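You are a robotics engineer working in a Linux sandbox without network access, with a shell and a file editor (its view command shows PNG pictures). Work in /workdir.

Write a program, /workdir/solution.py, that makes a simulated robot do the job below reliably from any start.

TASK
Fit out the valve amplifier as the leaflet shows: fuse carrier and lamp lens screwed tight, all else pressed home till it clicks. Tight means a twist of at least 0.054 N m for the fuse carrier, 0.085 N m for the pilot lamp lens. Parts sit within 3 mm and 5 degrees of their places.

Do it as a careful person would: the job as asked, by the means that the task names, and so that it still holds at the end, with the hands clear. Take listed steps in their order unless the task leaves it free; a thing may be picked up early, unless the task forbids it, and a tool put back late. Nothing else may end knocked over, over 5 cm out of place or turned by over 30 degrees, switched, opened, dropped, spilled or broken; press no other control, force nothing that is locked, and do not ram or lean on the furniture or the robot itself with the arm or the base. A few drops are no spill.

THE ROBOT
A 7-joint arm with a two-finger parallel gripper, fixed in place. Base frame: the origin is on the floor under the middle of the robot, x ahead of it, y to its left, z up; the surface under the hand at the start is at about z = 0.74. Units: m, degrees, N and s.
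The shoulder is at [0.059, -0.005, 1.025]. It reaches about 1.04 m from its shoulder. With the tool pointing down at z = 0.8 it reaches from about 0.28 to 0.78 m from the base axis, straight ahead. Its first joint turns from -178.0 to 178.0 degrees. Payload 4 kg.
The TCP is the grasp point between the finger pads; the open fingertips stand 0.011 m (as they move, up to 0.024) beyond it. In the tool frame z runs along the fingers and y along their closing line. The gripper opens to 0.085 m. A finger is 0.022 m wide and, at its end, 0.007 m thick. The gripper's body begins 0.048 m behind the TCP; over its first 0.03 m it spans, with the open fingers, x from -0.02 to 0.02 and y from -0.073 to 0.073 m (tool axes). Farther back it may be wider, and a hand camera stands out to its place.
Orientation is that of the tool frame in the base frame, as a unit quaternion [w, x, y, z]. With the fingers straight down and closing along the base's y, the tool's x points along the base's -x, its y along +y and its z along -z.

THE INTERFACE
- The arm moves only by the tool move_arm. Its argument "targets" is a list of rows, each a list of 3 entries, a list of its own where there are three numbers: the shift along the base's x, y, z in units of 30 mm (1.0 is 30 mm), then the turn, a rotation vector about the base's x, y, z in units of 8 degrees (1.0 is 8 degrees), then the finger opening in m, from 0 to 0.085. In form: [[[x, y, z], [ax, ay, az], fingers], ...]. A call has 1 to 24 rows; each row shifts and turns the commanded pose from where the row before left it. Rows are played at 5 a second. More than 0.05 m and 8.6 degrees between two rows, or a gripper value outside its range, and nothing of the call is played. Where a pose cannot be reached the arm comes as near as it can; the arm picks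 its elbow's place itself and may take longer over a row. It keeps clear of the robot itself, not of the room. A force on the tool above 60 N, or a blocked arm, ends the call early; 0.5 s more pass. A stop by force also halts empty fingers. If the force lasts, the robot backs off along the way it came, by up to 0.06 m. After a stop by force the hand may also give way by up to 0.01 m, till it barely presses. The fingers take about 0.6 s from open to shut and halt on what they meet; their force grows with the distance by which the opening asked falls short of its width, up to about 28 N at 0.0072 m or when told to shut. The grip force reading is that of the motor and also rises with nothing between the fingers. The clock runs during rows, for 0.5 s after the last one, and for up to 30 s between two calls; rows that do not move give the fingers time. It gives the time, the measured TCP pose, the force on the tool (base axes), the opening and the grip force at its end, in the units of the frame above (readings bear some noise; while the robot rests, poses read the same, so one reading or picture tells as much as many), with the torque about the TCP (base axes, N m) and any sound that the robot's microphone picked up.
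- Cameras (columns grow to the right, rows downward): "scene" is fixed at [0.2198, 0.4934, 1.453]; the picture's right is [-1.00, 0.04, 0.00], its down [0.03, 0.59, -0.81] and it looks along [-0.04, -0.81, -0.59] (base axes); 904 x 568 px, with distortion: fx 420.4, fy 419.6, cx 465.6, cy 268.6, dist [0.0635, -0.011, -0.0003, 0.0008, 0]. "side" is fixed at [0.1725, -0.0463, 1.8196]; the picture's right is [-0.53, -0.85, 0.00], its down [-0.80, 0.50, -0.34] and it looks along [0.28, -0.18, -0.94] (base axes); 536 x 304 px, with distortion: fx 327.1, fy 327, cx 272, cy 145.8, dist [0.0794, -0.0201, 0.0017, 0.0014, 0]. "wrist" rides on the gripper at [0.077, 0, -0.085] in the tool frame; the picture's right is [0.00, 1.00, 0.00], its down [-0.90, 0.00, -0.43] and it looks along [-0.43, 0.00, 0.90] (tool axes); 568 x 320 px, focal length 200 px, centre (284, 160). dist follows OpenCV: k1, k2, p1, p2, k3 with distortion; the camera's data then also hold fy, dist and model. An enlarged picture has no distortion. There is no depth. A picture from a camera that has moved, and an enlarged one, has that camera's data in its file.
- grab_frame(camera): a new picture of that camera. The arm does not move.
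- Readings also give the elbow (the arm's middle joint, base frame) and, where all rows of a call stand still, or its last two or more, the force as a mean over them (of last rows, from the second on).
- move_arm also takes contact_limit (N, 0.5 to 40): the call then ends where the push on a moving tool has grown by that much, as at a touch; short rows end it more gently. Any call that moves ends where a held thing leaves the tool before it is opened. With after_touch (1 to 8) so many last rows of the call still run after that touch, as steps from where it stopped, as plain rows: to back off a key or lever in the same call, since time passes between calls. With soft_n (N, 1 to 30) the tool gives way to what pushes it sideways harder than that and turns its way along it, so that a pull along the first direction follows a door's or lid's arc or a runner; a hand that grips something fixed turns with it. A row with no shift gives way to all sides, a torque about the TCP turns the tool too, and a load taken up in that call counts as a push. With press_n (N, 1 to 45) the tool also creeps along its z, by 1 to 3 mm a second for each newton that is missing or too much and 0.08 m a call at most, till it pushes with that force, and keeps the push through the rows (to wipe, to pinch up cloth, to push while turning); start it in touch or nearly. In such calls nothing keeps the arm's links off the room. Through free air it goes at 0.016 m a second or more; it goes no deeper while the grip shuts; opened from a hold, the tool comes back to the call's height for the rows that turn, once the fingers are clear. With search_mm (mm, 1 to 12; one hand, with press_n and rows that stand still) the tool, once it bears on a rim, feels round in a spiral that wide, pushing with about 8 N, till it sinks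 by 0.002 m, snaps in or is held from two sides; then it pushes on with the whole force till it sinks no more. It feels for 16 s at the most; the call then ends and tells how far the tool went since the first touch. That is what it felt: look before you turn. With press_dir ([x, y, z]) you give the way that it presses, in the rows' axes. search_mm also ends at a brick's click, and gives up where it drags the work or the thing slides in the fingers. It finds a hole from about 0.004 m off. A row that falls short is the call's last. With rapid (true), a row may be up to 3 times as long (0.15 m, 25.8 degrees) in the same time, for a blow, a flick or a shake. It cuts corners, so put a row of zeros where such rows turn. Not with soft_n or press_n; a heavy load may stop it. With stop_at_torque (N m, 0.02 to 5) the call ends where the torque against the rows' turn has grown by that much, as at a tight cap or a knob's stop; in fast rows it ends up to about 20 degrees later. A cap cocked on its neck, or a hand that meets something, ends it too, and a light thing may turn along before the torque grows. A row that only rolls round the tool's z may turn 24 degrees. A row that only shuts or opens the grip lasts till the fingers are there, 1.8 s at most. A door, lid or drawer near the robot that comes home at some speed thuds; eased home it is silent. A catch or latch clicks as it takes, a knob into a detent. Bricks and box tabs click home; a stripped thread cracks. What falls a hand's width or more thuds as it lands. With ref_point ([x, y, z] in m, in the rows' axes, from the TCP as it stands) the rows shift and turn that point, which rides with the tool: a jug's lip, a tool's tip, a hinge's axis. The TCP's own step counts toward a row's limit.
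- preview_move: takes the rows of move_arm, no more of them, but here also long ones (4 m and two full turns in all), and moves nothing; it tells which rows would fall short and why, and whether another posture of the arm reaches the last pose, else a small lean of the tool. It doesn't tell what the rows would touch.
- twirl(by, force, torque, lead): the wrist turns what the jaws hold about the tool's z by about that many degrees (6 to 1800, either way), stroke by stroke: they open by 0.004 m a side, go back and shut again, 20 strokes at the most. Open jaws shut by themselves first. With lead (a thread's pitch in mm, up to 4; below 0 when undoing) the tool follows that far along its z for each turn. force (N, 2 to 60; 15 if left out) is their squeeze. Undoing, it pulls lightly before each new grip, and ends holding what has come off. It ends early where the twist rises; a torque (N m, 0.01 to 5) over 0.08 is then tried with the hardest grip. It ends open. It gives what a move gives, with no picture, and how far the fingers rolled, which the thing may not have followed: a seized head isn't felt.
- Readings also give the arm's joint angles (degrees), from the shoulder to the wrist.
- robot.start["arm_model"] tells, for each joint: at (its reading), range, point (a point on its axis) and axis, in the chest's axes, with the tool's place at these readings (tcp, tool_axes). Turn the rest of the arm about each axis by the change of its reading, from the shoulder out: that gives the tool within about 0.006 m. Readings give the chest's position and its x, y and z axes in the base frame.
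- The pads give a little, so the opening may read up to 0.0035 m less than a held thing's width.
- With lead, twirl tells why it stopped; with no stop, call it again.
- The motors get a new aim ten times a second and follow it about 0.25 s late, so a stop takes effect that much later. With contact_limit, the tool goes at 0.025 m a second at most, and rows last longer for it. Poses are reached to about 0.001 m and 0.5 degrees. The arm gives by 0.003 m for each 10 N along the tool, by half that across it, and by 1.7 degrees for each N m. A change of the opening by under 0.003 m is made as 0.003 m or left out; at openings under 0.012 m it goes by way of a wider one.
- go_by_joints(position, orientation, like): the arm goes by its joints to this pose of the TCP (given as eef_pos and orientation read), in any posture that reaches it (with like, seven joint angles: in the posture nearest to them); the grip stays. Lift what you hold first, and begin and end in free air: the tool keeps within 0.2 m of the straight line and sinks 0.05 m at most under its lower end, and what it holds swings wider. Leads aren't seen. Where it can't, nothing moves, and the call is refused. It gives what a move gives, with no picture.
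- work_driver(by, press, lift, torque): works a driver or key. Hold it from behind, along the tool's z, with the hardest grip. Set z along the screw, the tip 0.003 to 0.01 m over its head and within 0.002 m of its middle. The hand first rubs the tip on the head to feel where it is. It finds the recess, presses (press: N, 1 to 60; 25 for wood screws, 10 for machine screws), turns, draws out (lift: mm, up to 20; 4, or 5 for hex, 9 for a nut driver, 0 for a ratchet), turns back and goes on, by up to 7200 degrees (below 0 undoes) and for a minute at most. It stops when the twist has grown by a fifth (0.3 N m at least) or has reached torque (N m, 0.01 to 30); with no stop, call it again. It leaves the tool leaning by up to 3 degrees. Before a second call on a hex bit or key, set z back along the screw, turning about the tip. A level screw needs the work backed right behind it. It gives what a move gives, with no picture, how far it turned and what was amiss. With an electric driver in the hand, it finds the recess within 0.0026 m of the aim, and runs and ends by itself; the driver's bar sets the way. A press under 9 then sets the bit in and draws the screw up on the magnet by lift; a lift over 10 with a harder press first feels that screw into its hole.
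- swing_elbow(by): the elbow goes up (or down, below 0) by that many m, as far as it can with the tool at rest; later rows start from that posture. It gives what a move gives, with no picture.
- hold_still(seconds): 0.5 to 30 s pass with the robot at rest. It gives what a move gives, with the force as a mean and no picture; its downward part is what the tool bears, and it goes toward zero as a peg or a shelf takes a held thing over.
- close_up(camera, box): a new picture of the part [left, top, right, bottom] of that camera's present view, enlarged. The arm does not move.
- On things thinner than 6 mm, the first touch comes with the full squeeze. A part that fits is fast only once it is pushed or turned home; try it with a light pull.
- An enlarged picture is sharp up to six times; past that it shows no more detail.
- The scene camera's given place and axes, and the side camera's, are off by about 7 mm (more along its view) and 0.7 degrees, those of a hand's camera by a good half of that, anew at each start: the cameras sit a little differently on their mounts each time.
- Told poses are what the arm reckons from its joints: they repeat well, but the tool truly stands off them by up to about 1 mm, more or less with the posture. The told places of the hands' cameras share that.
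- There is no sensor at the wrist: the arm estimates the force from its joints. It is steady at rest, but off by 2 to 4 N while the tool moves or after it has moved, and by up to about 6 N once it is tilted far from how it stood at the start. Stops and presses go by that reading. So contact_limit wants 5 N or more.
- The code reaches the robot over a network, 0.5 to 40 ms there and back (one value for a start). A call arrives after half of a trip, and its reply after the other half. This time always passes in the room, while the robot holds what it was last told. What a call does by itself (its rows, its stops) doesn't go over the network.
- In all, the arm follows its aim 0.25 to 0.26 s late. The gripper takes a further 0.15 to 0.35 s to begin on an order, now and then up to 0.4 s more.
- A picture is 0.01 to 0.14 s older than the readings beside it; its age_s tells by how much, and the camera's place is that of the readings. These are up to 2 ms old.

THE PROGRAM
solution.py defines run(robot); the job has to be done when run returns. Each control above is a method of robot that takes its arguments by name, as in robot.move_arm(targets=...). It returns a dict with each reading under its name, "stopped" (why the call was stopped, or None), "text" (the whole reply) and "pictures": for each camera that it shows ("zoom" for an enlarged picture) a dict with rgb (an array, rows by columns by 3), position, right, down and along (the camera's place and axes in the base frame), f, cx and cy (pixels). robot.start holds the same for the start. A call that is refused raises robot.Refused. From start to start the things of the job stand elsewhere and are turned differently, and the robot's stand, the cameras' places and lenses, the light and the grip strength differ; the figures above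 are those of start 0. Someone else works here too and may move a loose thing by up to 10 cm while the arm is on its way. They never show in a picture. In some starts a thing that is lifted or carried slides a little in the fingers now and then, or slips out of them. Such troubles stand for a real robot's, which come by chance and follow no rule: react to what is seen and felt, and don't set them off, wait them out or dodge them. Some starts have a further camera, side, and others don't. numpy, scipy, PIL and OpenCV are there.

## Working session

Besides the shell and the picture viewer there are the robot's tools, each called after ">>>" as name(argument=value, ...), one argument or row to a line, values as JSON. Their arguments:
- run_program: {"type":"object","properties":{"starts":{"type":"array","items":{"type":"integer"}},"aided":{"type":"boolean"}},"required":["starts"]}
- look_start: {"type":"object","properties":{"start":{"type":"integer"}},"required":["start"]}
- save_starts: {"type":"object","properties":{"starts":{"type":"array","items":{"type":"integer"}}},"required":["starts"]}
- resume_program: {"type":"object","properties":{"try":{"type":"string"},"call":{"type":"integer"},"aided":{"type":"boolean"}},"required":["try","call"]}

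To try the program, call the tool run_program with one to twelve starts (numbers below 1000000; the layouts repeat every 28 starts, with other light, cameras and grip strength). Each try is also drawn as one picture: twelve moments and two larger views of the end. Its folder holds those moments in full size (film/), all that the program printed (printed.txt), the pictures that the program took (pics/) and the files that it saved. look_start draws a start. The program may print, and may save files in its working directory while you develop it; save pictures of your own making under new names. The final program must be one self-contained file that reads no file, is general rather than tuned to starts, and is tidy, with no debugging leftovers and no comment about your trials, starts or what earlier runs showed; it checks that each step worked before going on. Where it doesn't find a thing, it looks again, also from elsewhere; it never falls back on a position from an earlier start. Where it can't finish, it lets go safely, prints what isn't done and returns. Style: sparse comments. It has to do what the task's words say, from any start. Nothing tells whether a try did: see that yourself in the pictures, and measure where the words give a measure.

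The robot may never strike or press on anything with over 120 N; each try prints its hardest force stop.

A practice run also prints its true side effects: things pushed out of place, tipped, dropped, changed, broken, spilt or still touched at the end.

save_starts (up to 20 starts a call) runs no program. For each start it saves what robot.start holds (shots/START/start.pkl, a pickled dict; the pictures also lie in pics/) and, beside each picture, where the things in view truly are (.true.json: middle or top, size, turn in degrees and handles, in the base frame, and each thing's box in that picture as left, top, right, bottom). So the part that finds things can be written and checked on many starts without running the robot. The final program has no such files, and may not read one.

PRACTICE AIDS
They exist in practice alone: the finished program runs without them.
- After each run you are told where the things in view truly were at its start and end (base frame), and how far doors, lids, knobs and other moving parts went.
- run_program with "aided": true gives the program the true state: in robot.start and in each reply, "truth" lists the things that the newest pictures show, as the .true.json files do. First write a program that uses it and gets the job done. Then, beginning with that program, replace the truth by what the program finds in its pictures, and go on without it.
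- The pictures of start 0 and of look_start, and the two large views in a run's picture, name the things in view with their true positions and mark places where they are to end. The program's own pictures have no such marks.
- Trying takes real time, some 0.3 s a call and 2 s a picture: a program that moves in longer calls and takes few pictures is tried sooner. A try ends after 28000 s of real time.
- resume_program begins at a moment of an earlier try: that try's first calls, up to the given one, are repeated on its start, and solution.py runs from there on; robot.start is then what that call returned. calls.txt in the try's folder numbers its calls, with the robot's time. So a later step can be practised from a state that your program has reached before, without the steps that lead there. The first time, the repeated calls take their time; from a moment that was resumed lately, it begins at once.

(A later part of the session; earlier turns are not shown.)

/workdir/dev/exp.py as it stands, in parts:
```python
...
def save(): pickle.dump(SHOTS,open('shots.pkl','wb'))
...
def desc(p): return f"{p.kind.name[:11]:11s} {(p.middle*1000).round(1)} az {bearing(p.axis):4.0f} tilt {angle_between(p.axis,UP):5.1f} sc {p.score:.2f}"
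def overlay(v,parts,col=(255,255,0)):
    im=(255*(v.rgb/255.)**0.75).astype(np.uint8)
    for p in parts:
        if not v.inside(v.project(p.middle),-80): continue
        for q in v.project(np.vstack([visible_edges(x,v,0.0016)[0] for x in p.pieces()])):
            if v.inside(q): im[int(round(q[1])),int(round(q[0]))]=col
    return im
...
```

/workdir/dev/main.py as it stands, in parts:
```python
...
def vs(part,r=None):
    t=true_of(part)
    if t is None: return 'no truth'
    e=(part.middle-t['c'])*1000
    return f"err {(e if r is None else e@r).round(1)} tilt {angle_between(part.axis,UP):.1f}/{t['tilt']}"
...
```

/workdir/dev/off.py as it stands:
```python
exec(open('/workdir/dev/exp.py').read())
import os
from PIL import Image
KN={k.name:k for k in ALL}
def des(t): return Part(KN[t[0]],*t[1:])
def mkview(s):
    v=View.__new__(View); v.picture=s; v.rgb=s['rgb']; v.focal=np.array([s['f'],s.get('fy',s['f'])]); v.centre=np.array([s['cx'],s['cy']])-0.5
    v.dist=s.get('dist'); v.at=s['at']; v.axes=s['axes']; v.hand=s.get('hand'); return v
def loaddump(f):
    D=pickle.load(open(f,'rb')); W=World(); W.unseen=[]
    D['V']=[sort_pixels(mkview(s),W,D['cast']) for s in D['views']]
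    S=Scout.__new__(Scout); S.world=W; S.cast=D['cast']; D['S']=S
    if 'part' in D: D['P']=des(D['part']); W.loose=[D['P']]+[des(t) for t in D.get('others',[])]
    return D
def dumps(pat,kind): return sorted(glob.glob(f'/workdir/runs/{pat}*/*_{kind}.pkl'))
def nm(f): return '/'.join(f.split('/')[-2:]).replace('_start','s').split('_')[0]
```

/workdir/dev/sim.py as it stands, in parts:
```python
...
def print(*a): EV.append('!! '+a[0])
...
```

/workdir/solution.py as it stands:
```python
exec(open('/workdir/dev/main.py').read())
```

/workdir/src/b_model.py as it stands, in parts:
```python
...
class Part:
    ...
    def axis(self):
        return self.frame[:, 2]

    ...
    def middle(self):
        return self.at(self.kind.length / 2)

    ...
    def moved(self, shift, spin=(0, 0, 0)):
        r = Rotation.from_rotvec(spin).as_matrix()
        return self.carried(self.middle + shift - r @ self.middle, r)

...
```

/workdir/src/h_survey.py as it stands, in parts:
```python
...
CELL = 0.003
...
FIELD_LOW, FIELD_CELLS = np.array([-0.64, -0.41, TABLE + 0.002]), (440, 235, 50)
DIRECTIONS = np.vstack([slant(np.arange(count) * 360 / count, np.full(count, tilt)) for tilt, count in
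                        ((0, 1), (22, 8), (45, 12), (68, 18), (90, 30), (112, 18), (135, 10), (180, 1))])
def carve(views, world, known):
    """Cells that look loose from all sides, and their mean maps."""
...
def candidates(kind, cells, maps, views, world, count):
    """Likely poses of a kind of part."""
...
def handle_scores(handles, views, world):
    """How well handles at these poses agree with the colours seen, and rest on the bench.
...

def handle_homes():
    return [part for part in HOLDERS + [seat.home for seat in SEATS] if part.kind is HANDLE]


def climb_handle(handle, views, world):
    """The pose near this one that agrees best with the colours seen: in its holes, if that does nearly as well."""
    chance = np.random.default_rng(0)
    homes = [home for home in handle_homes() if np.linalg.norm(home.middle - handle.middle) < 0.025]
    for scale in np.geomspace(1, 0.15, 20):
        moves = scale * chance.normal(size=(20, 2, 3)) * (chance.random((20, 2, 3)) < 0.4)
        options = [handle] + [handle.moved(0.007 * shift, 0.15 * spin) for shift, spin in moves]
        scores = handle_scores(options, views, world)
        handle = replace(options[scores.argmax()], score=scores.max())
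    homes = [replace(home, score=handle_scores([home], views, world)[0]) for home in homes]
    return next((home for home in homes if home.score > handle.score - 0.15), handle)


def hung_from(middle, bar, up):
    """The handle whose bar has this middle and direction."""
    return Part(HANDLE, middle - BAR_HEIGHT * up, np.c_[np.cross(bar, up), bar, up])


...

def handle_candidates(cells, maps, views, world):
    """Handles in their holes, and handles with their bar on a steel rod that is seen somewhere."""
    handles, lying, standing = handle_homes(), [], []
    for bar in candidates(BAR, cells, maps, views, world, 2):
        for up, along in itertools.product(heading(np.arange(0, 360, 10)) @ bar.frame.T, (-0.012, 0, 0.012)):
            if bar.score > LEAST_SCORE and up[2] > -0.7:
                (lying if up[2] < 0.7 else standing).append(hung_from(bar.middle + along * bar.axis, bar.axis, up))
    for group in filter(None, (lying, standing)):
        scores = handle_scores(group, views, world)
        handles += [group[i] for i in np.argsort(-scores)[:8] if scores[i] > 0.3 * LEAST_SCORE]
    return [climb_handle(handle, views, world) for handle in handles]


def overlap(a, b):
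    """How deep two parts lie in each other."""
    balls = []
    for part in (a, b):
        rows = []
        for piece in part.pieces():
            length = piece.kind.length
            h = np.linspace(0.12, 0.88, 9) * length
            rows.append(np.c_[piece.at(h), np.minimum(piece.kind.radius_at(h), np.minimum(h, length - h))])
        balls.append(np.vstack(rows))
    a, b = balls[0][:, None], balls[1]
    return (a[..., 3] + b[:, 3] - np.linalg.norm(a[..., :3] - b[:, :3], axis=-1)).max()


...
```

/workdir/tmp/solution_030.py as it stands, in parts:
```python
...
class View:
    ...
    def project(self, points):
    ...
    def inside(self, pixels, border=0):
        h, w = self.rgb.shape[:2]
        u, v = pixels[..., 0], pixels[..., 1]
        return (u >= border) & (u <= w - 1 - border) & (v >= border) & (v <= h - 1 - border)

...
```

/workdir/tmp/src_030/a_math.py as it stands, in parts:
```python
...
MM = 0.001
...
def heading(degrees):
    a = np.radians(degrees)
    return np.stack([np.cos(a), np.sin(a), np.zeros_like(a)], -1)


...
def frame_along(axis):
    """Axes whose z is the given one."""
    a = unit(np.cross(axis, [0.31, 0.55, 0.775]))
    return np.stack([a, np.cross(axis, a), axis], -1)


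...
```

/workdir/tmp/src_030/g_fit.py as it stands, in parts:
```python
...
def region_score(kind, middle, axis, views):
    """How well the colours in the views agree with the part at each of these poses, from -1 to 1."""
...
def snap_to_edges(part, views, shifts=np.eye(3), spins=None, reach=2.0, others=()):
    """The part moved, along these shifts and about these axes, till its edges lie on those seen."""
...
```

```bash
cd /workdir; cp tmp/solution_030.py solution.py; for n in 1 2 4 8 10 12; do echo "-- $n"; sed -n '/DROPPED/,$p' runs/032_start$n/log.txt | grep -E "examine|done|PRINT|put at|survey #|^       handle" | grep -v "test drop" | sed 's/ no truth//; s/handle  *//; s/moved.*//' | cut -c1-100 | head -14; done
cat > dev/t53.py <<'E'
exec(open('/workdir/dev/off.py').read())
rows=[]
for a in sys.argv[1:]:
    n,x=a.split(':'); f=sorted(glob.glob(f'/workdir/runs/{n}/*_survey.pkl'))[0]; c=np.array([float(x),0.02,0.79])
    D=loaddump(f); ims=[]
    V=[v for v in D['V'] if v.inside(v.project(c),30) and (c-v.at)@v.axes[:,2]>0]
    for v in sorted(V,key=lambda v:np.linalg.norm(v.at-c))[:3]:
        im=overlay(v,[]); x,y=v.project(c); h=0.11*v.focal[0]/np.linalg.norm(v.at-c)
        ims.append(np.array(Image.fromarray(im).crop((x-h,y-h*.9,x+h,y+h*.9)).resize((280,252),Image.LANCZOS)))
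    rows.append(np.hstack(ims))
Image.fromarray(np.vstack([np.hstack(rows[i:i+2]) for i in range(0,len(rows),2)])).save('/workdir/tmp/a.png')
E
python3 dev/t53.py 032_start1:-0.166 032_start2:0.30 032_start4:0.27 032_start8:0.27 032_start10:0.31 032_start12:-0.166
```

```text
-- 1
  survey #4 found 18/19
       [310.  20. 792.] az    0 tilt   0.0 sc 0.46
  survey #5 found 18/19
       [310.  20. 792.] az    0 tilt   0.0 sc 0.42
  examine #6 [309.1  20.2 792. ] az  136 tilt   0.0 sc 0.26 
  done #9
  survey #10 found 17/18
  survey #11 found 18/18
       [-151.5  -13.2  845. ] az  172 tilt  27.1 sc 0.20
  examine #12 [-166.5    0.4  830.5] az   21 tilt   0.0 sc 0.24 
  examine #13 [-166.5    0.4  830.5] az   21 tilt   0.0 sc 0.24 
PRINT handle, right grommets: the is out of the hand's reach
  examine #14 [-166.7   -0.   830.5] az  -40 tilt   0.0 sc 0.25 
PRINT handle, right grommets: the is out of the hand's reach
-- 2
  survey #7 found 18/18
       [-155.   -16.8  845.4] az  178 tilt  23.7 sc 0.21
  examine #8 [-166.    -0.3  830.7] az   38 tilt   0.0 sc 0.31 
  examine #9 [-166.    -0.3  830.7] az   38 tilt   0.0 sc 0.31 
PRINT handle, right grommets: the is out of the hand's reach
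  examine #10 [-166.2   -0.2  830. ] az  -16 tilt   0.0 sc 0.30 
PRINT handle, right grommets: the is out of the hand's reach
  survey #11 found 17/18
  survey #12 found 17/18
  survey #13 found 17/18
-- 4
  survey #3 found 18/19
       [318.6   9.1 792.2] az  -35 tilt   2.1 sc 0.41
  survey #4 found 18/19
       [318.7  19.1 794.4] az  -72 tilt   3.3 sc 0.40
  examine #5 [314.5  19.1 793.1] az   -2 tilt  10.0 sc 0.23 
  done #8
  survey #9 found 17/18
  survey #10 found 17/18
  survey #11 found 17/18
-- 8
  survey #3 found 18/19
       [310.  20. 792.] az    0 tilt   0.0 sc 0.44
  survey #4 found 18/19
       [310.  20. 792.] az    0 tilt   0.0 sc 0.43
  examine #5 [309.6  19.8 791.8] az  117 tilt   0.0 sc 0.30 
  done #8
  survey #9 found 17/18
  survey #10 found 17/18
  survey #11 found 17/18
-- 10
  survey #7 found 17/18
  survey #8 found 17/18
  survey #9 found 17/18
-- 12
  survey #4 found 18/19
       [310.  20. 792.] az    0 tilt   0.0 sc 0.44
  survey #5 found 18/19
       [310.  20. 792.] az    0 tilt   0.0 sc 0.43
  examine #6 [310.9  19.4 793. ] az  161 tilt   0.0 sc 0.22 
  done #9
  survey #10 found 17/18
  survey #11 found 17/18
  survey #12 found 17/18
```

View /workdir/tmp/a.png

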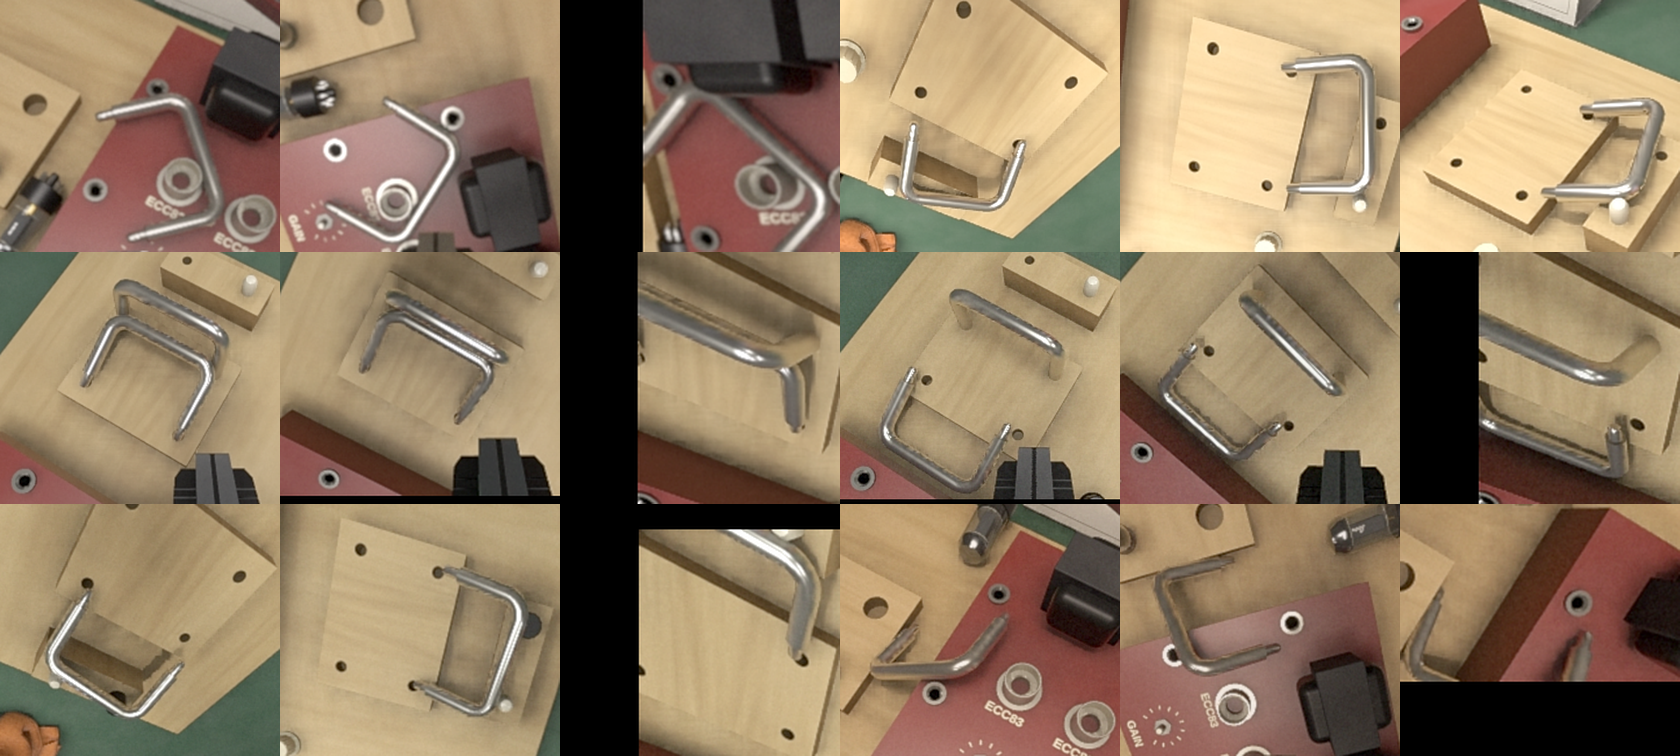

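```bash
cd /workdir; cat src/f_colour.py; cat > dev/t54.py <<'E'
"""handle search on drop surveys, with all else known"""
exec(open('/workdir/dev/off.py').read())
def prep(f):
    D=loaddump(f); W=D['S'].world; n=int(f.split('start')[1].split('/')[0]); W.fitted=[des(t) for t in D['fitted']]
    rest=[p for p in map(des,pickle.load(open(f'/workdir/data/{n}/found.pkl','rb'))) if p.kind is not HANDLE] if len(W.fitted)<5 else []
    return D,W,W.fitted+rest,[KN[k] for k in D['wanted'] if k=='handle']
if __name__=='__main__':
  for n in (1,2,4,8,10,12):
    f=sorted(glob.glob(f'/workdir/runs/032_start{n}/*_survey.pkl'))[0]; D,W,known,wanted=prep(f); V=D['V']
    cells,maps=carve(V,W,known); free=np.flatnonzero(~(maps[:,0]-maps[:,1:].sum(1)>0.6))
    print('--',n,len(free))
    for b in sorted(candidates(BAR,cells[free],maps[free],V,W,2),key=lambda b:-b.score)[:5]: print('  ',desc(b),region_score(BAR,b.middle[None],b.axis[None],V).round(2))
    for b in sorted(handle_candidates(cells[free],maps[free],V,W),key=lambda b:-b.score)[:3]: print('  ',desc(b))
E
python3 dev/t54.py
```

```text
# ---------------------------------------------------------------- telling parts from what is behind them

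MAT, WOOD, RED = 1, 2, 3
SURFACES = {"table": MAT, "board": WOOD, "rack": WOOD, "handle block": WOOD, "bulb block": WOOD, "chassis": RED}
PLAIN_LIGHT = {MAT: (4.15, 4.40, 4.165), WOOD: (5.09, 4.92, 4.56)}  # log of red, green and blue


def step_up(x, middle, width):
    return np.clip((x - middle) / width + 0.5, 0, 1)


def backdrop(view, world):
    """Which fixed surface each pixel would show, how far off it is, and whether it is level."""
    h, w = view.rgb.shape[:2]
    rays = view.rays(np.stack(np.meshgrid(np.arange(0.5, w, 2), np.arange(0.5, h, 2)), -1)).astype(np.float32)
    depth = np.full(rays.shape[:2], 3, np.float32)
    surface, level = np.zeros((2, *depth.shape), np.uint8)
    for name, (middle, half, axes) in world.boxes.items():
        eye, slope = (view.at - middle) @ axes, 1 / (rays @ axes.astype(np.float32) + 1e-9)
        a, b = slope * (-half - eye).astype(np.float32), slope * (half - eye).astype(np.float32)
        entries, exits = cv2.split(np.minimum(a, b)), cv2.split(np.maximum(a, b))
        near, far = functools.reduce(np.maximum, entries), functools.reduce(np.minimum, exits)
        hit = (near < far) & (near > 0) & (near < depth)
        depth[hit], surface[hit], level[hit] = near[hit], SURFACES.get(name, 0), (near == entries[2])[hit]
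    return [cv2.resize(image, (w, h), interpolation=cv2.INTER_NEAREST) for image in (surface, depth, level)]


def hand_mask(view):
    p, r, width = view.hand
    balls = body_balls(width)
    points = p + balls[:, :3] @ r.T
    depth = (points - view.at) @ view.axes[:, 2]
    mask = np.zeros(view.rgb.shape[:2], np.uint8)
    for pixel, radius, z in zip(view.project(points), balls[:, 3], depth):
        if z > 0.035 and radius < 0.012:
            cv2.circle(mask, np.round(pixel).astype(int), int((radius + 0.002) * 1.15 * view.focal[0] / z), 1, -1)
    return mask > 0


def log_colour(view):
    return np.log(cv2.GaussianBlur(view.rgb.astype(np.float32), (0, 0), 0.9) + 3)


def colour_cast(views, world):
    offsets = []
    for view in views:
        surface, colour = backdrop(view, world)[0], log_colour(view)
        offsets += [np.median(colour[surface == kind], 0) - plain for kind, plain in PLAIN_LIGHT.items()
                    if (surface == kind).mean() > 0.08]
    return np.median(offsets, 0).astype(np.float32)


def local_mean(image, weight, radius):
    small = [cv2.resize(x, None, fx=0.125, fy=0.125, interpolation=cv2.INTER_AREA) for x in (image * weight, weight)]
    total, count = (cv2.GaussianBlur(x, (0, 0), radius / 8) for x in small)
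    return cv2.resize(total / (count + 1e-3), image.shape[::-1])


def sort_pixels(view, world, cast):
    """Maps of how much each pixel looks like a loose thing and like each finish."""
    view.cast = cast
    r, g, b = cv2.split(log_colour(view) - cast)
    warm, blue = r - g, b - g
    surface, view.depth, level = backdrop(view, world)
    scale = view.focal[0] / np.median(view.depth[surface > 0] if surface.any() else view.depth)
    slack = np.ones((2 * int(0.003 * scale) + 1,) * 2, np.uint8)
    looks = {MAT: step_up(-warm, 0.13, 0.09) * step_up(-blue, 0.10, 0.10) * step_up(g, 2.9, 0.6),
             WOOD: step_up(-blue - 0.1 * np.maximum(4.6 - g, 0), 0.26, 0.1) * step_up(warm, 0.08, 0.08)
             * step_up(-warm, -0.38, 0.1) * step_up(blue, -0.97, 0.2) * step_up(g, 3.2, 0.5),
             RED: step_up(warm, 0.28, 0.15) * step_up(blue + np.maximum(3.9 - g, 0), -0.45, 0.15)}
    too_dark = np.zeros_like(g)
    for kind, darkest_shadow in ((RED, 0.8), (MAT, 0.62), (WOOD, 0.62)):
        top = cv2.erode(((surface == kind) & level).astype(np.uint8), slack).astype(np.float32)
        too_dark += top * step_up(local_mean(g, top * looks[kind], 0.015 * scale) - g, darkest_shadow, 0.3)
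    sheen = top * step_up(g, 4.8, 0.2)
    for channel, tolerance in ((blue, 0.07), (g, 0.10)):
        sheen = sheen * step_up(-np.abs(channel - local_mean(channel, top, 0.015 * scale)), -tolerance, 0.04)
    bare = np.max([looks[kind] * cv2.dilate((surface == kind).astype(np.uint8), slack) for kind in looks], 0)
    loose = 1 - np.maximum(bare * (1 - too_dark), cv2.erode(sheen, np.ones((3, 3))))
    grey = step_up(-np.hypot(warm - 0.02, blue + 0.08), -0.32, 0.15)
    dark = np.max([step_up(-g, -4.5, 0.5) * grey, step_up(-np.maximum(r, b), -3.5, 0.4), too_dark * bare], 0)
    pale = step_up(g, 4.45, 0.6) * grey
    orange = np.maximum(step_up(warm, 0.3, 0.12) * step_up(-blue, 0.4, 0.2), step_up(-blue, 0.9, 0.3)) * (1 - dark)
    _, patches, stats, _ = cv2.connectedComponentsWithStats((orange * loose > 0.3).astype(np.uint8))
    orange[(stats[:, cv2.CC_STAT_AREA] > (0.05 * scale) ** 2)[patches]] = 0
    view.hidden = hand_mask(view)
    known = (cv2.erode((surface > 0).astype(np.uint8), slack) > 0) & ~view.hidden
    view.room = (view.depth + np.float32(0.003)) * known
    view.maps = np.dstack([loose, dark * loose, pale * loose, orange * loose]).astype(np.float32)
    return view
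-- 1 39339
   bar         [-168.2   23.2  810.5] az   41 tilt  90.1 sc 0.44 [0.44]
   bar         [-169.8   22.4  809.8] az -137 tilt  89.8 sc 0.42 [0.42]
   bar         [-161.7   17.9  823.7] az   24 tilt  58.5 sc 0.42 [0.42]
   bar         [-158.8   20.   824. ] az -159 tilt 120.6 sc 0.41 [0.41]
   bar         [-139.1   26.8  839.4] az   26 tilt  64.0 sc 0.37 [0.37]
   handle      [310.  20. 792.] az    0 tilt   0.0 sc 0.46
   handle      [-156.3    5.   850.2] az   49 tilt  94.6 sc 0.26
   handle      [-155.9    5.2  850.2] az   48 tilt  94.7 sc 0.26
-- 2 35630
   bar         [363.5  -9.1 787.8] az -160 tilt 102.3 sc 0.46 [0.49]
   bar         [364.2  -8.9 787.7] az   19 tilt  77.5 sc 0.45 [0.47]
   bar         [334.7  75.1 780.4] az -162 tilt 103.3 sc 0.37 [0.43]
   bar         [333.2  75.1 778.6] az   19 tilt  80.7 sc 0.34 [0.39]
   bar         [-170.7  -13.1  848.5] az   91 tilt  90.4 sc 0.34 [0.34]
   handle      [348.8  33.  784.2] az   17 tilt  72.8 sc 0.44
   handle      [349.3  32.4 785.5] az   18 tilt  80.0 sc 0.43
   handle      [348.7  32.8 784.1] az   19 tilt  74.3 sc 0.43
-- 4 39062
   bar         [-287.  -234.2  756.7] az  -18 tilt 107.7 sc 0.48 [0.54]
   bar         [-283.4 -195.9  758.5] az  152 tilt 111.2 sc 0.46 [0.52]
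   bar         [-282.8 -198.9  757.6] az  -15 tilt  71.2 sc 0.46 [0.52]
   bar         [-352.8 -225.   760.4] az -122 tilt 114.6 sc 0.42 [0.48]
   bar         [-347.4 -228.6  764.3] az   66 tilt  59.5 sc 0.40 [0.47]
   handle      [311.2   9.8 793.7] az   -8 tilt  16.9 sc 0.42
   handle      [308.3  11.8 794.7] az   -7 tilt  23.1 sc 0.42
   handle      [313.   11.9 793.4] az   -8 tilt  12.9 sc 0.41
-- 8 32658
   bar         [-249.4 -211.1  760.9] az -120 tilt 116.2 sc 0.43 [0.49]
   bar         [-247.7 -208.7  765.1] az   50 tilt  77.3 sc 0.33 [0.55]
   bar         [-252.1 -203.1  774.5] az  -46 tilt 159.1 sc 0.31 [0.31]
   bar         [-378.9 -193.5  765.7] az   75 tilt  79.4 sc 0.31 [0.53]
   bar         [-264.4 -211.3  772.6] az   81 tilt  33.1 sc 0.30 [0.36]
   handle      [310.  20. 792.] az    0 tilt   0.0 sc 0.44
   handle      [310.  20. 792.] az    0 tilt   0.0 sc 0.44
   handle      [310.  20. 792.] az    0 tilt   0.0 sc 0.44
-- 10 34665
   bar         [375.5   5.4 798.9] az  -93 tilt 106.0 sc 0.37 [0.43]
   bar         [375.7   5.3 798.6] az   86 tilt  74.1 sc 0.37 [0.43]
   bar         [374.4   0.3 797.4] az  -96 tilt 103.4 sc 0.36 [0.42]
   bar         [-169.7   -3.5  847.4] az   89 tilt  89.2 sc 0.31 [0.31]
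   bar         [-169.7   -4.6  847.5] az  -90 tilt  91.3 sc 0.31 [0.31]
   handle      [349.3  17.7 791.5] az   -9 tilt  69.6 sc 0.43
   handle      [348.8  17.8 791.2] az   -9 tilt  71.1 sc 0.43
   handle      [349.   17.9 791.2] az  -10 tilt  69.5 sc 0.43
-- 12 35384
   bar         [-215.4 -205.7  758.5] az   42 tilt 111.0 sc 0.48 [0.54]
   bar         [-216.7 -210.8  757.9] az -143 tilt 109.4 sc 0.46 [0.52]
   bar         [-343.  -240.   767.8] az   36 tilt  49.5 sc 0.36 [0.42]
   bar         [-344.7 -240.8  766.4] az -145 tilt 128.2 sc 0.35 [0.41]
   bar         [-336.2 -237.1  764.8] az -164 tilt 100.8 sc 0.32 [0.54]
   handle      [310.  20. 792.] az    0 tilt   0.0 sc 0.44
   handle      [310.  20. 792.] az    0 tilt   0.0 sc 0.44
   handle      [310.  20. 792.] az    0 tilt   0.0 sc 0.44
```

```bash
cd /workdir; cat > dev/t55.py <<'E'
__name__='x'; exec(open('/workdir/dev/t54.py').read())
rows=[]
for n,x in ((1,-0.166),(4,0.27),(8,0.27),(12,-0.166)):
    f=sorted(glob.glob(f'/workdir/runs/032_start{n}/*_survey.pkl'))[0]; D,W,known,wanted=prep(f); V=D['V']; c=np.array([x,0.02,0.79])
    cells,maps=carve(V,W,known); val=maps@np.array(FINISHES['steel'][1:5])+FINISHES['steel'][0]
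    P=FIELD_LOW+CELL*cells; m=(np.abs(P-c)[:,:2]<0.11).all(1)
    top=np.zeros((74,74,3),np.uint8); side=np.zeros((74,74,3),np.uint8)
    for p,v in sorted(zip(map(tuple,P[m]),val[m]),key=lambda t:t[1]):
        i=((np.array(p)-c+0.11)/CELL).astype(int).clip(0,73); col=(int(np.clip(128+150*v,0,255)),)*2+(255 if v<0.1 else 0,)
        top[73-i[1],i[0]]=col; side[73-i[2],i[0]]=col
    ims=[cv2.resize(k,(252,252),interpolation=cv2.INTER_NEAREST) for k in (top,side)]
    VV=[v for v in V if v.inside(v.project(c),30) and (c-v.at)@v.axes[:,2]>0]
    for v in sorted(VV,key=lambda v:np.linalg.norm(v.at-c))[:2]:
        a,y=v.project(c); h=0.11*v.focal[0]/np.linalg.norm(v.at-c)
        for im in (v.rgb,(255*v.maps[...,[0,2,1]]).clip(0,255).astype(np.uint8)):
            ims.append(np.array(Image.fromarray(im).crop((a-h,y-h*.9,a+h,y+h*.9)).resize((280,252),Image.LANCZOS)))
    rows.append(np.hstack(ims)); print(n,len(VV))
Image.fromarray(np.vstack(rows)).save('/workdir/tmp/a.png')
E
python3 dev/t55.py
```

```text
1 4
4 6
8 6
12 6
```

View /workdir/tmp/a.png

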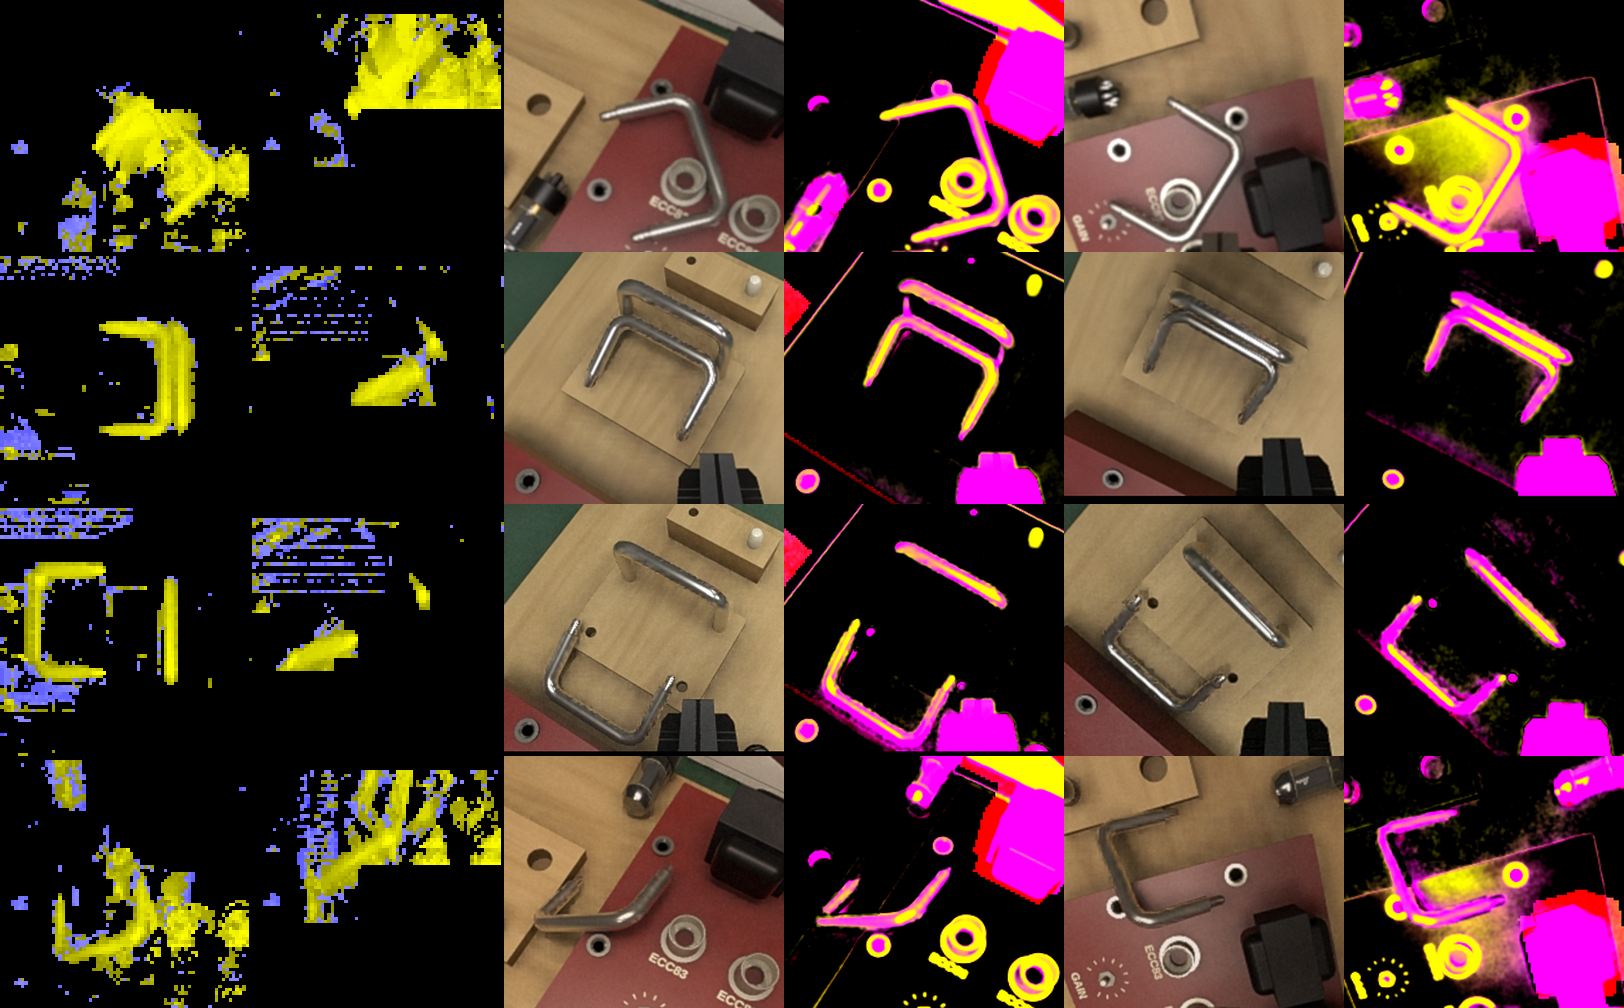

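```bash
cd /workdir; cat src/a_math.py | sed -n '1,200p' | grep -E "^def |^[A-Z]|^import|^from" ; python3 - <<'E'
p='src/h_survey.py'; s=open(p).read()
a=s.index('def handle_candidates'); b=s.index('def overlap')
s=s[:a]+'''def rough_handles(cells, maps):
    """Handles whose bar and legs run through steel cells with none beside them: lying ones, then upright ones."""
    finish = FINISHES["steel"]
    steel = np.full(FIELD_CELLS, finish[0], np.float32)
    steel[tuple(cells.T)] += maps @ finish[1:5]

    def value(points):
        at = np.round((points - FIELD_LOW) / CELL).astype(int)
        return steel.ravel()[np.ravel_multi_index(at.T, FIELD_CELLS, mode="clip").T]

    seeds = FIELD_LOW + CELL * cells[(steel[tuple(cells.T)] > 0.1) & (cells.sum(1) % 2 == 0)]
    seeds, ways = seeds[::len(seeds) // 12000 + 1], DIRECTIONS[DIRECTIONS[:, 2] > -0.01]
    rods = sum(value(seeds[:, None] + along * MM * ways) for along in range(-36, 37, 12)) / 7
    seed, way = np.unravel_index(np.argsort(-rods, None)[:20000], rods.shape)
    middle, bar, rods = seeds[seed, None], ways[way, None], rods[seed, way, None]
    up = heading(np.arange(0, 360, 15)) @ np.swapaxes(frame_along(ways[way]), 1, 2)
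    legs = sum(value(middle + y * bar - z * MM * up) for y in (-LEG_SPREAD, LEG_SPREAD) for z in (15, 27, 39, 51)) / 8
    beside = sum(value(middle + y * MM * bar - z * MM * up) for y, z in
                 ((-20, -13), (20, -13), (-20, 13), (20, 13), (-31, 36), (31, 36), (-59, 36), (59, 36))) / 8
    for merit in (np.where(up[..., 2] < 0.85, 0.4 * rods + 0.6 * legs, -9), np.where(up[..., 2] > 0.85, rods, -9)):
        merit = merit - 0.5 * beside
        rod, roll = np.unravel_index(np.argsort(-merit, None)[:20000], merit.shape)
        poses = np.c_[middle[rod, 0], bar[rod, 0], up[rod, roll]]
        first = np.unique(poses // np.repeat([0.006, 0.2, 0.25], 3), axis=0, return_index=True)[1]
        yield [hung_from(*pose.reshape(3, 3)) for pose in poses[np.sort(first)[:1500]]]


def handle_candidates(cells, maps, views, world):
    """Handles in their holes, and those that are seen elsewhere."""
    handles = handle_homes(world)
    for group in filter(None, rough_handles(cells, maps)):
        chosen = []
        for i in np.argsort(-handle_scores(group, views, world)):
            if len(chosen) < 8 and all(np.linalg.norm(group[i].middle - other.middle) > 0.012 for other in chosen):
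                chosen.append(group[i])
        handles += chosen
    return [climb_handle(handle, views, world) for handle in handles]


'''+s[b:]
s=s.replace('''def handle_homes():
    return [part for part in HOLDERS + [seat.home for seat in SEATS] if part.kind is HANDLE]
''','''def handle_homes(world):
    homes = HOLDERS + [seat.home for seat in SEATS]
    return [home for home in homes if home.kind is HANDLE and home not in world.fitted]
''').replace('for home in handle_homes() if','for home in handle_homes(world) if')
open(p,'w').write(s)
E
cat > dev/t56.py <<'E'
__name__='x'; exec(open('/workdir/dev/t54.py').read())
FS=[sorted(glob.glob(f'/workdir/runs/032_start{n}/*_survey.pkl'))[0] for n in (1,2,4,8,10,12)]+['/workdir/runs/031_start13/015_survey.pkl','/workdir/runs/018_start33/092_survey.pkl']
for f in FS[int(sys.argv[1])::2]:
    D,W,known,wanted=prep(f); V=D['V']; W.fitted=[next((s.home for s in SEATS if s.home.kind is p.kind and np.linalg.norm(s.home.foot-p.foot)<.01),p) for p in W.fitted]
    cells,maps=carve(V,W,known); free=np.flatnonzero(~(maps[:,0]-maps[:,1:].sum(1)>0.6)); t=time.time()
    C=sorted(handle_candidates(cells[free],maps[free],V,W),key=lambda b:-b.score); print('--',nm(f),round(time.time()-t))
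    S=[]
    for b in C:
        if len(S)<4 and all(np.linalg.norm(b.middle-x.middle)>.006 for x in S):
            S.append(b); e=snap_to_edges(snap_to_edges(b,V,reach=4,others=known),V,others=known); print('  ',desc(b)[11:],f'edge {e.score:.2f}',((e.middle-b.middle)*1000).round())
E
python3 dev/t56.py 0 > tmp/a.txt 2>&1 & python3 dev/t56.py 1 > tmp/b.txt 2>&1; wait; cat tmp/a.txt tmp/b.txt
```

```text
Everything is planned in the bench frame: origin on the floor under the middle of the chassis,
import contextlib
import functools
import itertools
from dataclasses import dataclass, replace
import cv2
import numpy as np
from scipy import ndimage
from scipy.optimize import least_squares, milp
from scipy.spatial.transform import Rotation
MM = 0.001
EX, EY, UP = np.eye(3)
def unit(v):
def turn(axis, degrees):
def rotvec(matrix):
def heading(degrees):
def bearing(v):
def angle_between(a, b):
def wrap(degrees):
def hand_axes(azimuth, lean=0.0):
def frame_along(axis):
def slant(azimuth, tilt):
-- 032s1/004 5
    [310.  20. 792.] az    0 tilt   0.0 sc 0.46 edge 0.19 [-1.  0.  0.]
    [-135.3  -11.1  847.1] az   90 tilt  28.9 sc 0.23 edge 0.04 [-1.  6. -1.]
    [-135.4   -8.   813.5] az   48 tilt  96.2 sc 0.23 edge 0.09 [ 0.  1. -4.]
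    [-149.2  -16.9  840.5] az  106 tilt  25.6 sc 0.19 edge 0.05 [-8.  1.  1.]
-- 032s4/003 6
    [307.3  12.3 795. ] az   -7 tilt  25.3 sc 0.42 edge 0.06 [-3.  6.  2.]
    [314.4  13.6 792.9] az   -4 tilt  10.3 sc 0.41 edge 0.14 [-0.  6. -1.]
    [318.6   9.1 792.2] az  -35 tilt   2.1 sc 0.41 edge 0.07 [4. 5. 2.]
    [325.9   9.  792.4] az -178 tilt  12.7 sc 0.40 edge 0.06 [3. 5. 2.]
-- 032s10/007 5
    [349.7  18.  791.2] az   -8 tilt  69.2 sc 0.42 edge 0.15 [-1. -0.  1.]
    [-182.9  -19.   816.9] az   15 tilt  25.5 sc 0.32 edge 0.05 [ 1.  2. -4.]
    [364.3  31.4 778.4] az   -6 tilt  25.8 sc 0.30 edge 0.05 [ 2. -9. -5.]
    [362.5   4.4 778.4] az   -2 tilt  27.3 sc 0.28 edge 0.05 [ 0. 12. -2.]
-- 031s13/015 5
    [-155.7  -10.8  831.9] az  178 tilt  21.6 sc 0.30 edge 0.07 [-3.  6. -0.]
    [-193.7  -22.7  786.1] az  -31 tilt  25.7 sc 0.29 edge 0.12 [ 1.  5. -0.]
    [-184.1  -16.4  822. ] az    1 tilt  29.3 sc 0.27 edge 0.07 [ 5.  4. -1.]
    [-192.1  -10.2  787.5] az  -34 tilt  26.5 sc 0.27 edge 0.12 [ 1. -0. -1.]
-- 032s2/007 5
    [349.4  32.1 785.9] az   17 tilt  79.2 sc 0.43 edge 0.13 [-0.  0. -2.]
    [-183.7  -10.4  820.5] az   -7 tilt  19.0 sc 0.27 edge 0.03 [-4.  1. -4.]
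    [-166.    -8.7  847.6] az  -11 tilt   2.9 sc 0.20 edge 0.07 [-0.  2. -2.]
    [-150.6  -13.3  845.7] az  173 tilt  30.5 sc 0.18 edge 0.09 [ 0.  5. -5.]
-- 032s8/003 6
    [319.1  12.7 793.9] az -176 tilt  19.2 sc 0.45 edge 0.13 [2. 3. 0.]
    [310.  20. 792.] az    0 tilt   0.0 sc 0.44 edge 0.24 [-0. -0.  0.]
    [216.3  27.2 772.9] az  179 tilt 117.1 sc 0.16 edge 0.11 [ 2.  1. -3.]
    [-258.5 -179.3  764.7] az  -79 tilt  25.8 sc 0.08 edge 0.02 [ 0.  4. -4.]
-- 032s12/004 6
    [297.7   8.7 795.4] az   -2 tilt  25.8 sc 0.48 edge 0.09 [ 0. -1. -0.]
    [297.1  14.9 796.2] az   -3 tilt  26.5 sc 0.46 edge 0.11 [ 2.  4. -1.]
    [310.  20. 792.] az    0 tilt   0.0 sc 0.44 edge 0.19 [0. 0. 0.]
    [-188.1  -13.3  795.7] az  -94 tilt  69.1 sc 0.15 edge 0.15 [-0.  1. -2.]
-- 018s33/092 5
    [-182.3  -19.6  816.7] az   17 tilt  25.8 sc 0.38 edge 0.07 [ 2. -4. -2.]
    [-181.1   17.2  816.9] az   17 tilt  23.5 sc 0.36 edge 0.06 [ 1. -0.  2.]
    [-183.8   -6.9  818.4] az   13 tilt  26.7 sc 0.29 edge 0.06 [-3. -5. -7.]
    [-182.9    6.3  818.4] az   -7 tilt  25.6 sc 0.27 edge 0.07 [ 2. -8. -4.]
```

```bash
cd /workdir; cat > dev/t56.py <<'E'
__name__='x'; exec(open('/workdir/dev/t54.py').read())
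FS=[sorted(glob.glob(f'/workdir/runs/032_start{n}/*_survey.pkl'))[0] for n in (1,2,4,8,10,12)]+['/workdir/runs/031_start13/015_survey.pkl','/workdir/runs/018_start33/092_survey.pkl']
def sharpen(h,V,others):
    ch=np.random.default_rng(0); V=[v for v in V if v.inside(v.project(h.middle),-20) and (h.middle-v.at)@v.axes[:,2]>0]
    best=snap_to_edges(h,V,reach=4,others=others)
    for shift,spin in ch.normal(size=(10,2,3)):
        best=max(best,snap_to_edges(best.moved(2*MM*shift,0.07*spin),V,reach=4,others=others),key=lambda o:o.score)
    return best
for f in FS[int(sys.argv[1])::2]:
    D,W,known,wanted=prep(f); V=D['V']; W.fitted=[next((s.home for s in SEATS if s.home.kind is p.kind and np.linalg.norm(s.home.foot-p.foot)<.01),p) for p in W.fitted]
    cells,maps=carve(V,W,known); free=np.flatnonzero(~(maps[:,0]-maps[:,1:].sum(1)>0.6)); t=time.time()
    C=[c for c in handle_candidates(cells[free],maps[free],V,W) if c.score>0]; E=[sharpen(c,V,known) for c in C]; print('--',nm(f),len(C),round(time.time()-t))
    S=[]
    for b,e in sorted(zip(C,E),key=lambda x:-x[1].score):
        if len(S)<4 and all(np.linalg.norm(e.middle-x.middle)>.006 for x in S):
            S.append(e); print('  ',desc(e)[11:],f'colour {b.score:.2f} {handle_scores([e],V,W)[0]:.2f}',((e.middle-b.middle)*1000).round())
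E
python3 dev/t56.py 0 > tmp/a.txt 2>&1 & python3 dev/t56.py 1 > tmp/b.txt 2>&1; wait; cat tmp/a.txt tmp/b.txt
```

```text
-- 032s1/004 17 108
    [309.7  20.3 792.4] az  -39 tilt   1.1 sc 0.19 colour 0.46 0.45 [-0.  0.  0.]
    [-135.2   -5.5  803.9] az   44 tilt  89.6 sc 0.10 colour 0.23 -0.54 [  0.   2. -10.]
    [-131.2   -0.4  826.7] az   40 tilt 131.0 sc 0.08 colour 0.07 -0.30 [-9.  7. -5.]
    [-127.6   18.9  899. ] az -131 tilt 156.8 sc 0.08 colour 0.09 -0.16 [-2. -5.  8.]
-- 032s4/003 16 122
    [314.4  19.9 792.4] az   -1 tilt   9.9 sc 0.14 colour 0.41 0.37 [ 0.  6. -1.]
    [280.   20.  781.2] az   -1 tilt  68.1 sc 0.14 colour 0.33 0.25 [ 2.  0. -3.]
    [322.5  23.7 768.3] az  180 tilt  35.0 sc 0.11 colour 0.04 -0.35 [-1.  5. -7.]
    [324.1  13.6 791.4] az    4 tilt   3.2 sc 0.11 colour 0.41 -0.20 [ 5.  4. -1.]
-- 032s10/007 16 95
    [-176.2   13.2  879.9] az  -90 tilt  96.8 sc 0.16 colour 0.07 -0.15 [-4.  2. -2.]
    [-174.6   17.9  888.8] az  -92 tilt 101.9 sc 0.16 colour 0.07 -0.12 [-3.  1.  1.]
    [348.8  17.6 791.7] az   -7 tilt  72.8 sc 0.16 colour 0.42 0.39 [-1. -0.  0.]
    [-184.5   29.6  804.7] az    7 tilt  20.0 sc 0.12 colour 0.17 -0.01 [-1.  3. -9.]
-- 031s13/015 13 83
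    [-198.1  -10.4  791.5] az  -24 tilt  42.4 sc 0.18 colour 0.27 0.15 [-6. -0.  4.]
    [-166.1    0.   830.8] az -126 tilt   0.8 sc 0.18 colour 0.14 0.22 [ 3. -3. -9.]
    [-196.5  -21.8  786.1] az  -30 tilt  34.5 sc 0.12 colour 0.29 0.11 [-3.  1. -0.]
    [-187.6   -1.5  788.5] az  -38 tilt  23.4 sc 0.12 colour 0.21 -0.04 [ 2. -1. -1.]
-- 032s2/007 16 77
    [-166.2   -0.3  831.5] az   92 tilt   1.8 sc 0.25 colour 0.18 0.16 [-11.  11. -13.]
    [-163.3   -0.3  888.2] az  172 tilt 173.8 sc 0.16 colour 0.06 -0.13 [-9.  9. -9.]
    [-159.3   -9.8  879. ] az   91 tilt  93.8 sc 0.15 colour 0.12 -0.04 [-2. 10. -8.]
    [-144.8    1.9  841.2] az  176 tilt  48.9 sc 0.15 colour 0.18 -0.61 [ 6. 15. -4.]
-- 032s8/003 15 120
    [309.6  19.8 792. ] az  -10 tilt   0.8 sc 0.24 colour 0.44 0.44 [-0. -0.  0.]
    [321.3  16.1 794.4] az  179 tilt  23.1 sc 0.13 colour 0.45 0.38 [2. 3. 0.]
    [211.6  28.4 765.6] az  179 tilt 114.1 sc 0.11 colour 0.16 -0.24 [-5.  1. -7.]
    [-268.3 -185.8  766.8] az  -41 tilt  71.5 sc 0.06 colour 0.05 -0.43 [-4. -2.  1.]
-- 032s12/004 16 131
    [310.2  20.1 792.4] az  134 tilt   0.1 sc 0.19 colour 0.44 0.45 [0. 0. 0.]
    [-188.1  -11.6  794. ] az  -91 tilt  69.9 sc 0.14 colour 0.15 0.14 [ 0.  2. -2.]
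    [305.4   7.7 792.8] az   -8 tilt   9.7 sc 0.13 colour 0.48 0.48 [ 8. -1. -3.]
    [299.3  18.7 794.6] az    0 tilt  22.6 sc 0.11 colour 0.46 0.46 [ 2.  4. -2.]
-- 018s33/092 15 81
    [-155.8   16.6  885. ] az -166 tilt 159.5 sc 0.13 colour 0.10 -0.04 [ -6.   1. -13.]
    [-187.   -41.6  794.7] az -110 tilt  76.1 sc 0.13 colour 0.22 0.23 [ 0. -1.  1.]
    [-159.7   15.5  874.9] az  -86 tilt  78.9 sc 0.12 colour 0.14 0.04 [3. 4. 3.]
    [-160.6   -7.2  832. ] az  148 tilt  10.4 sc 0.12 colour 0.24 0.05 [-10.   9. -15.]
```

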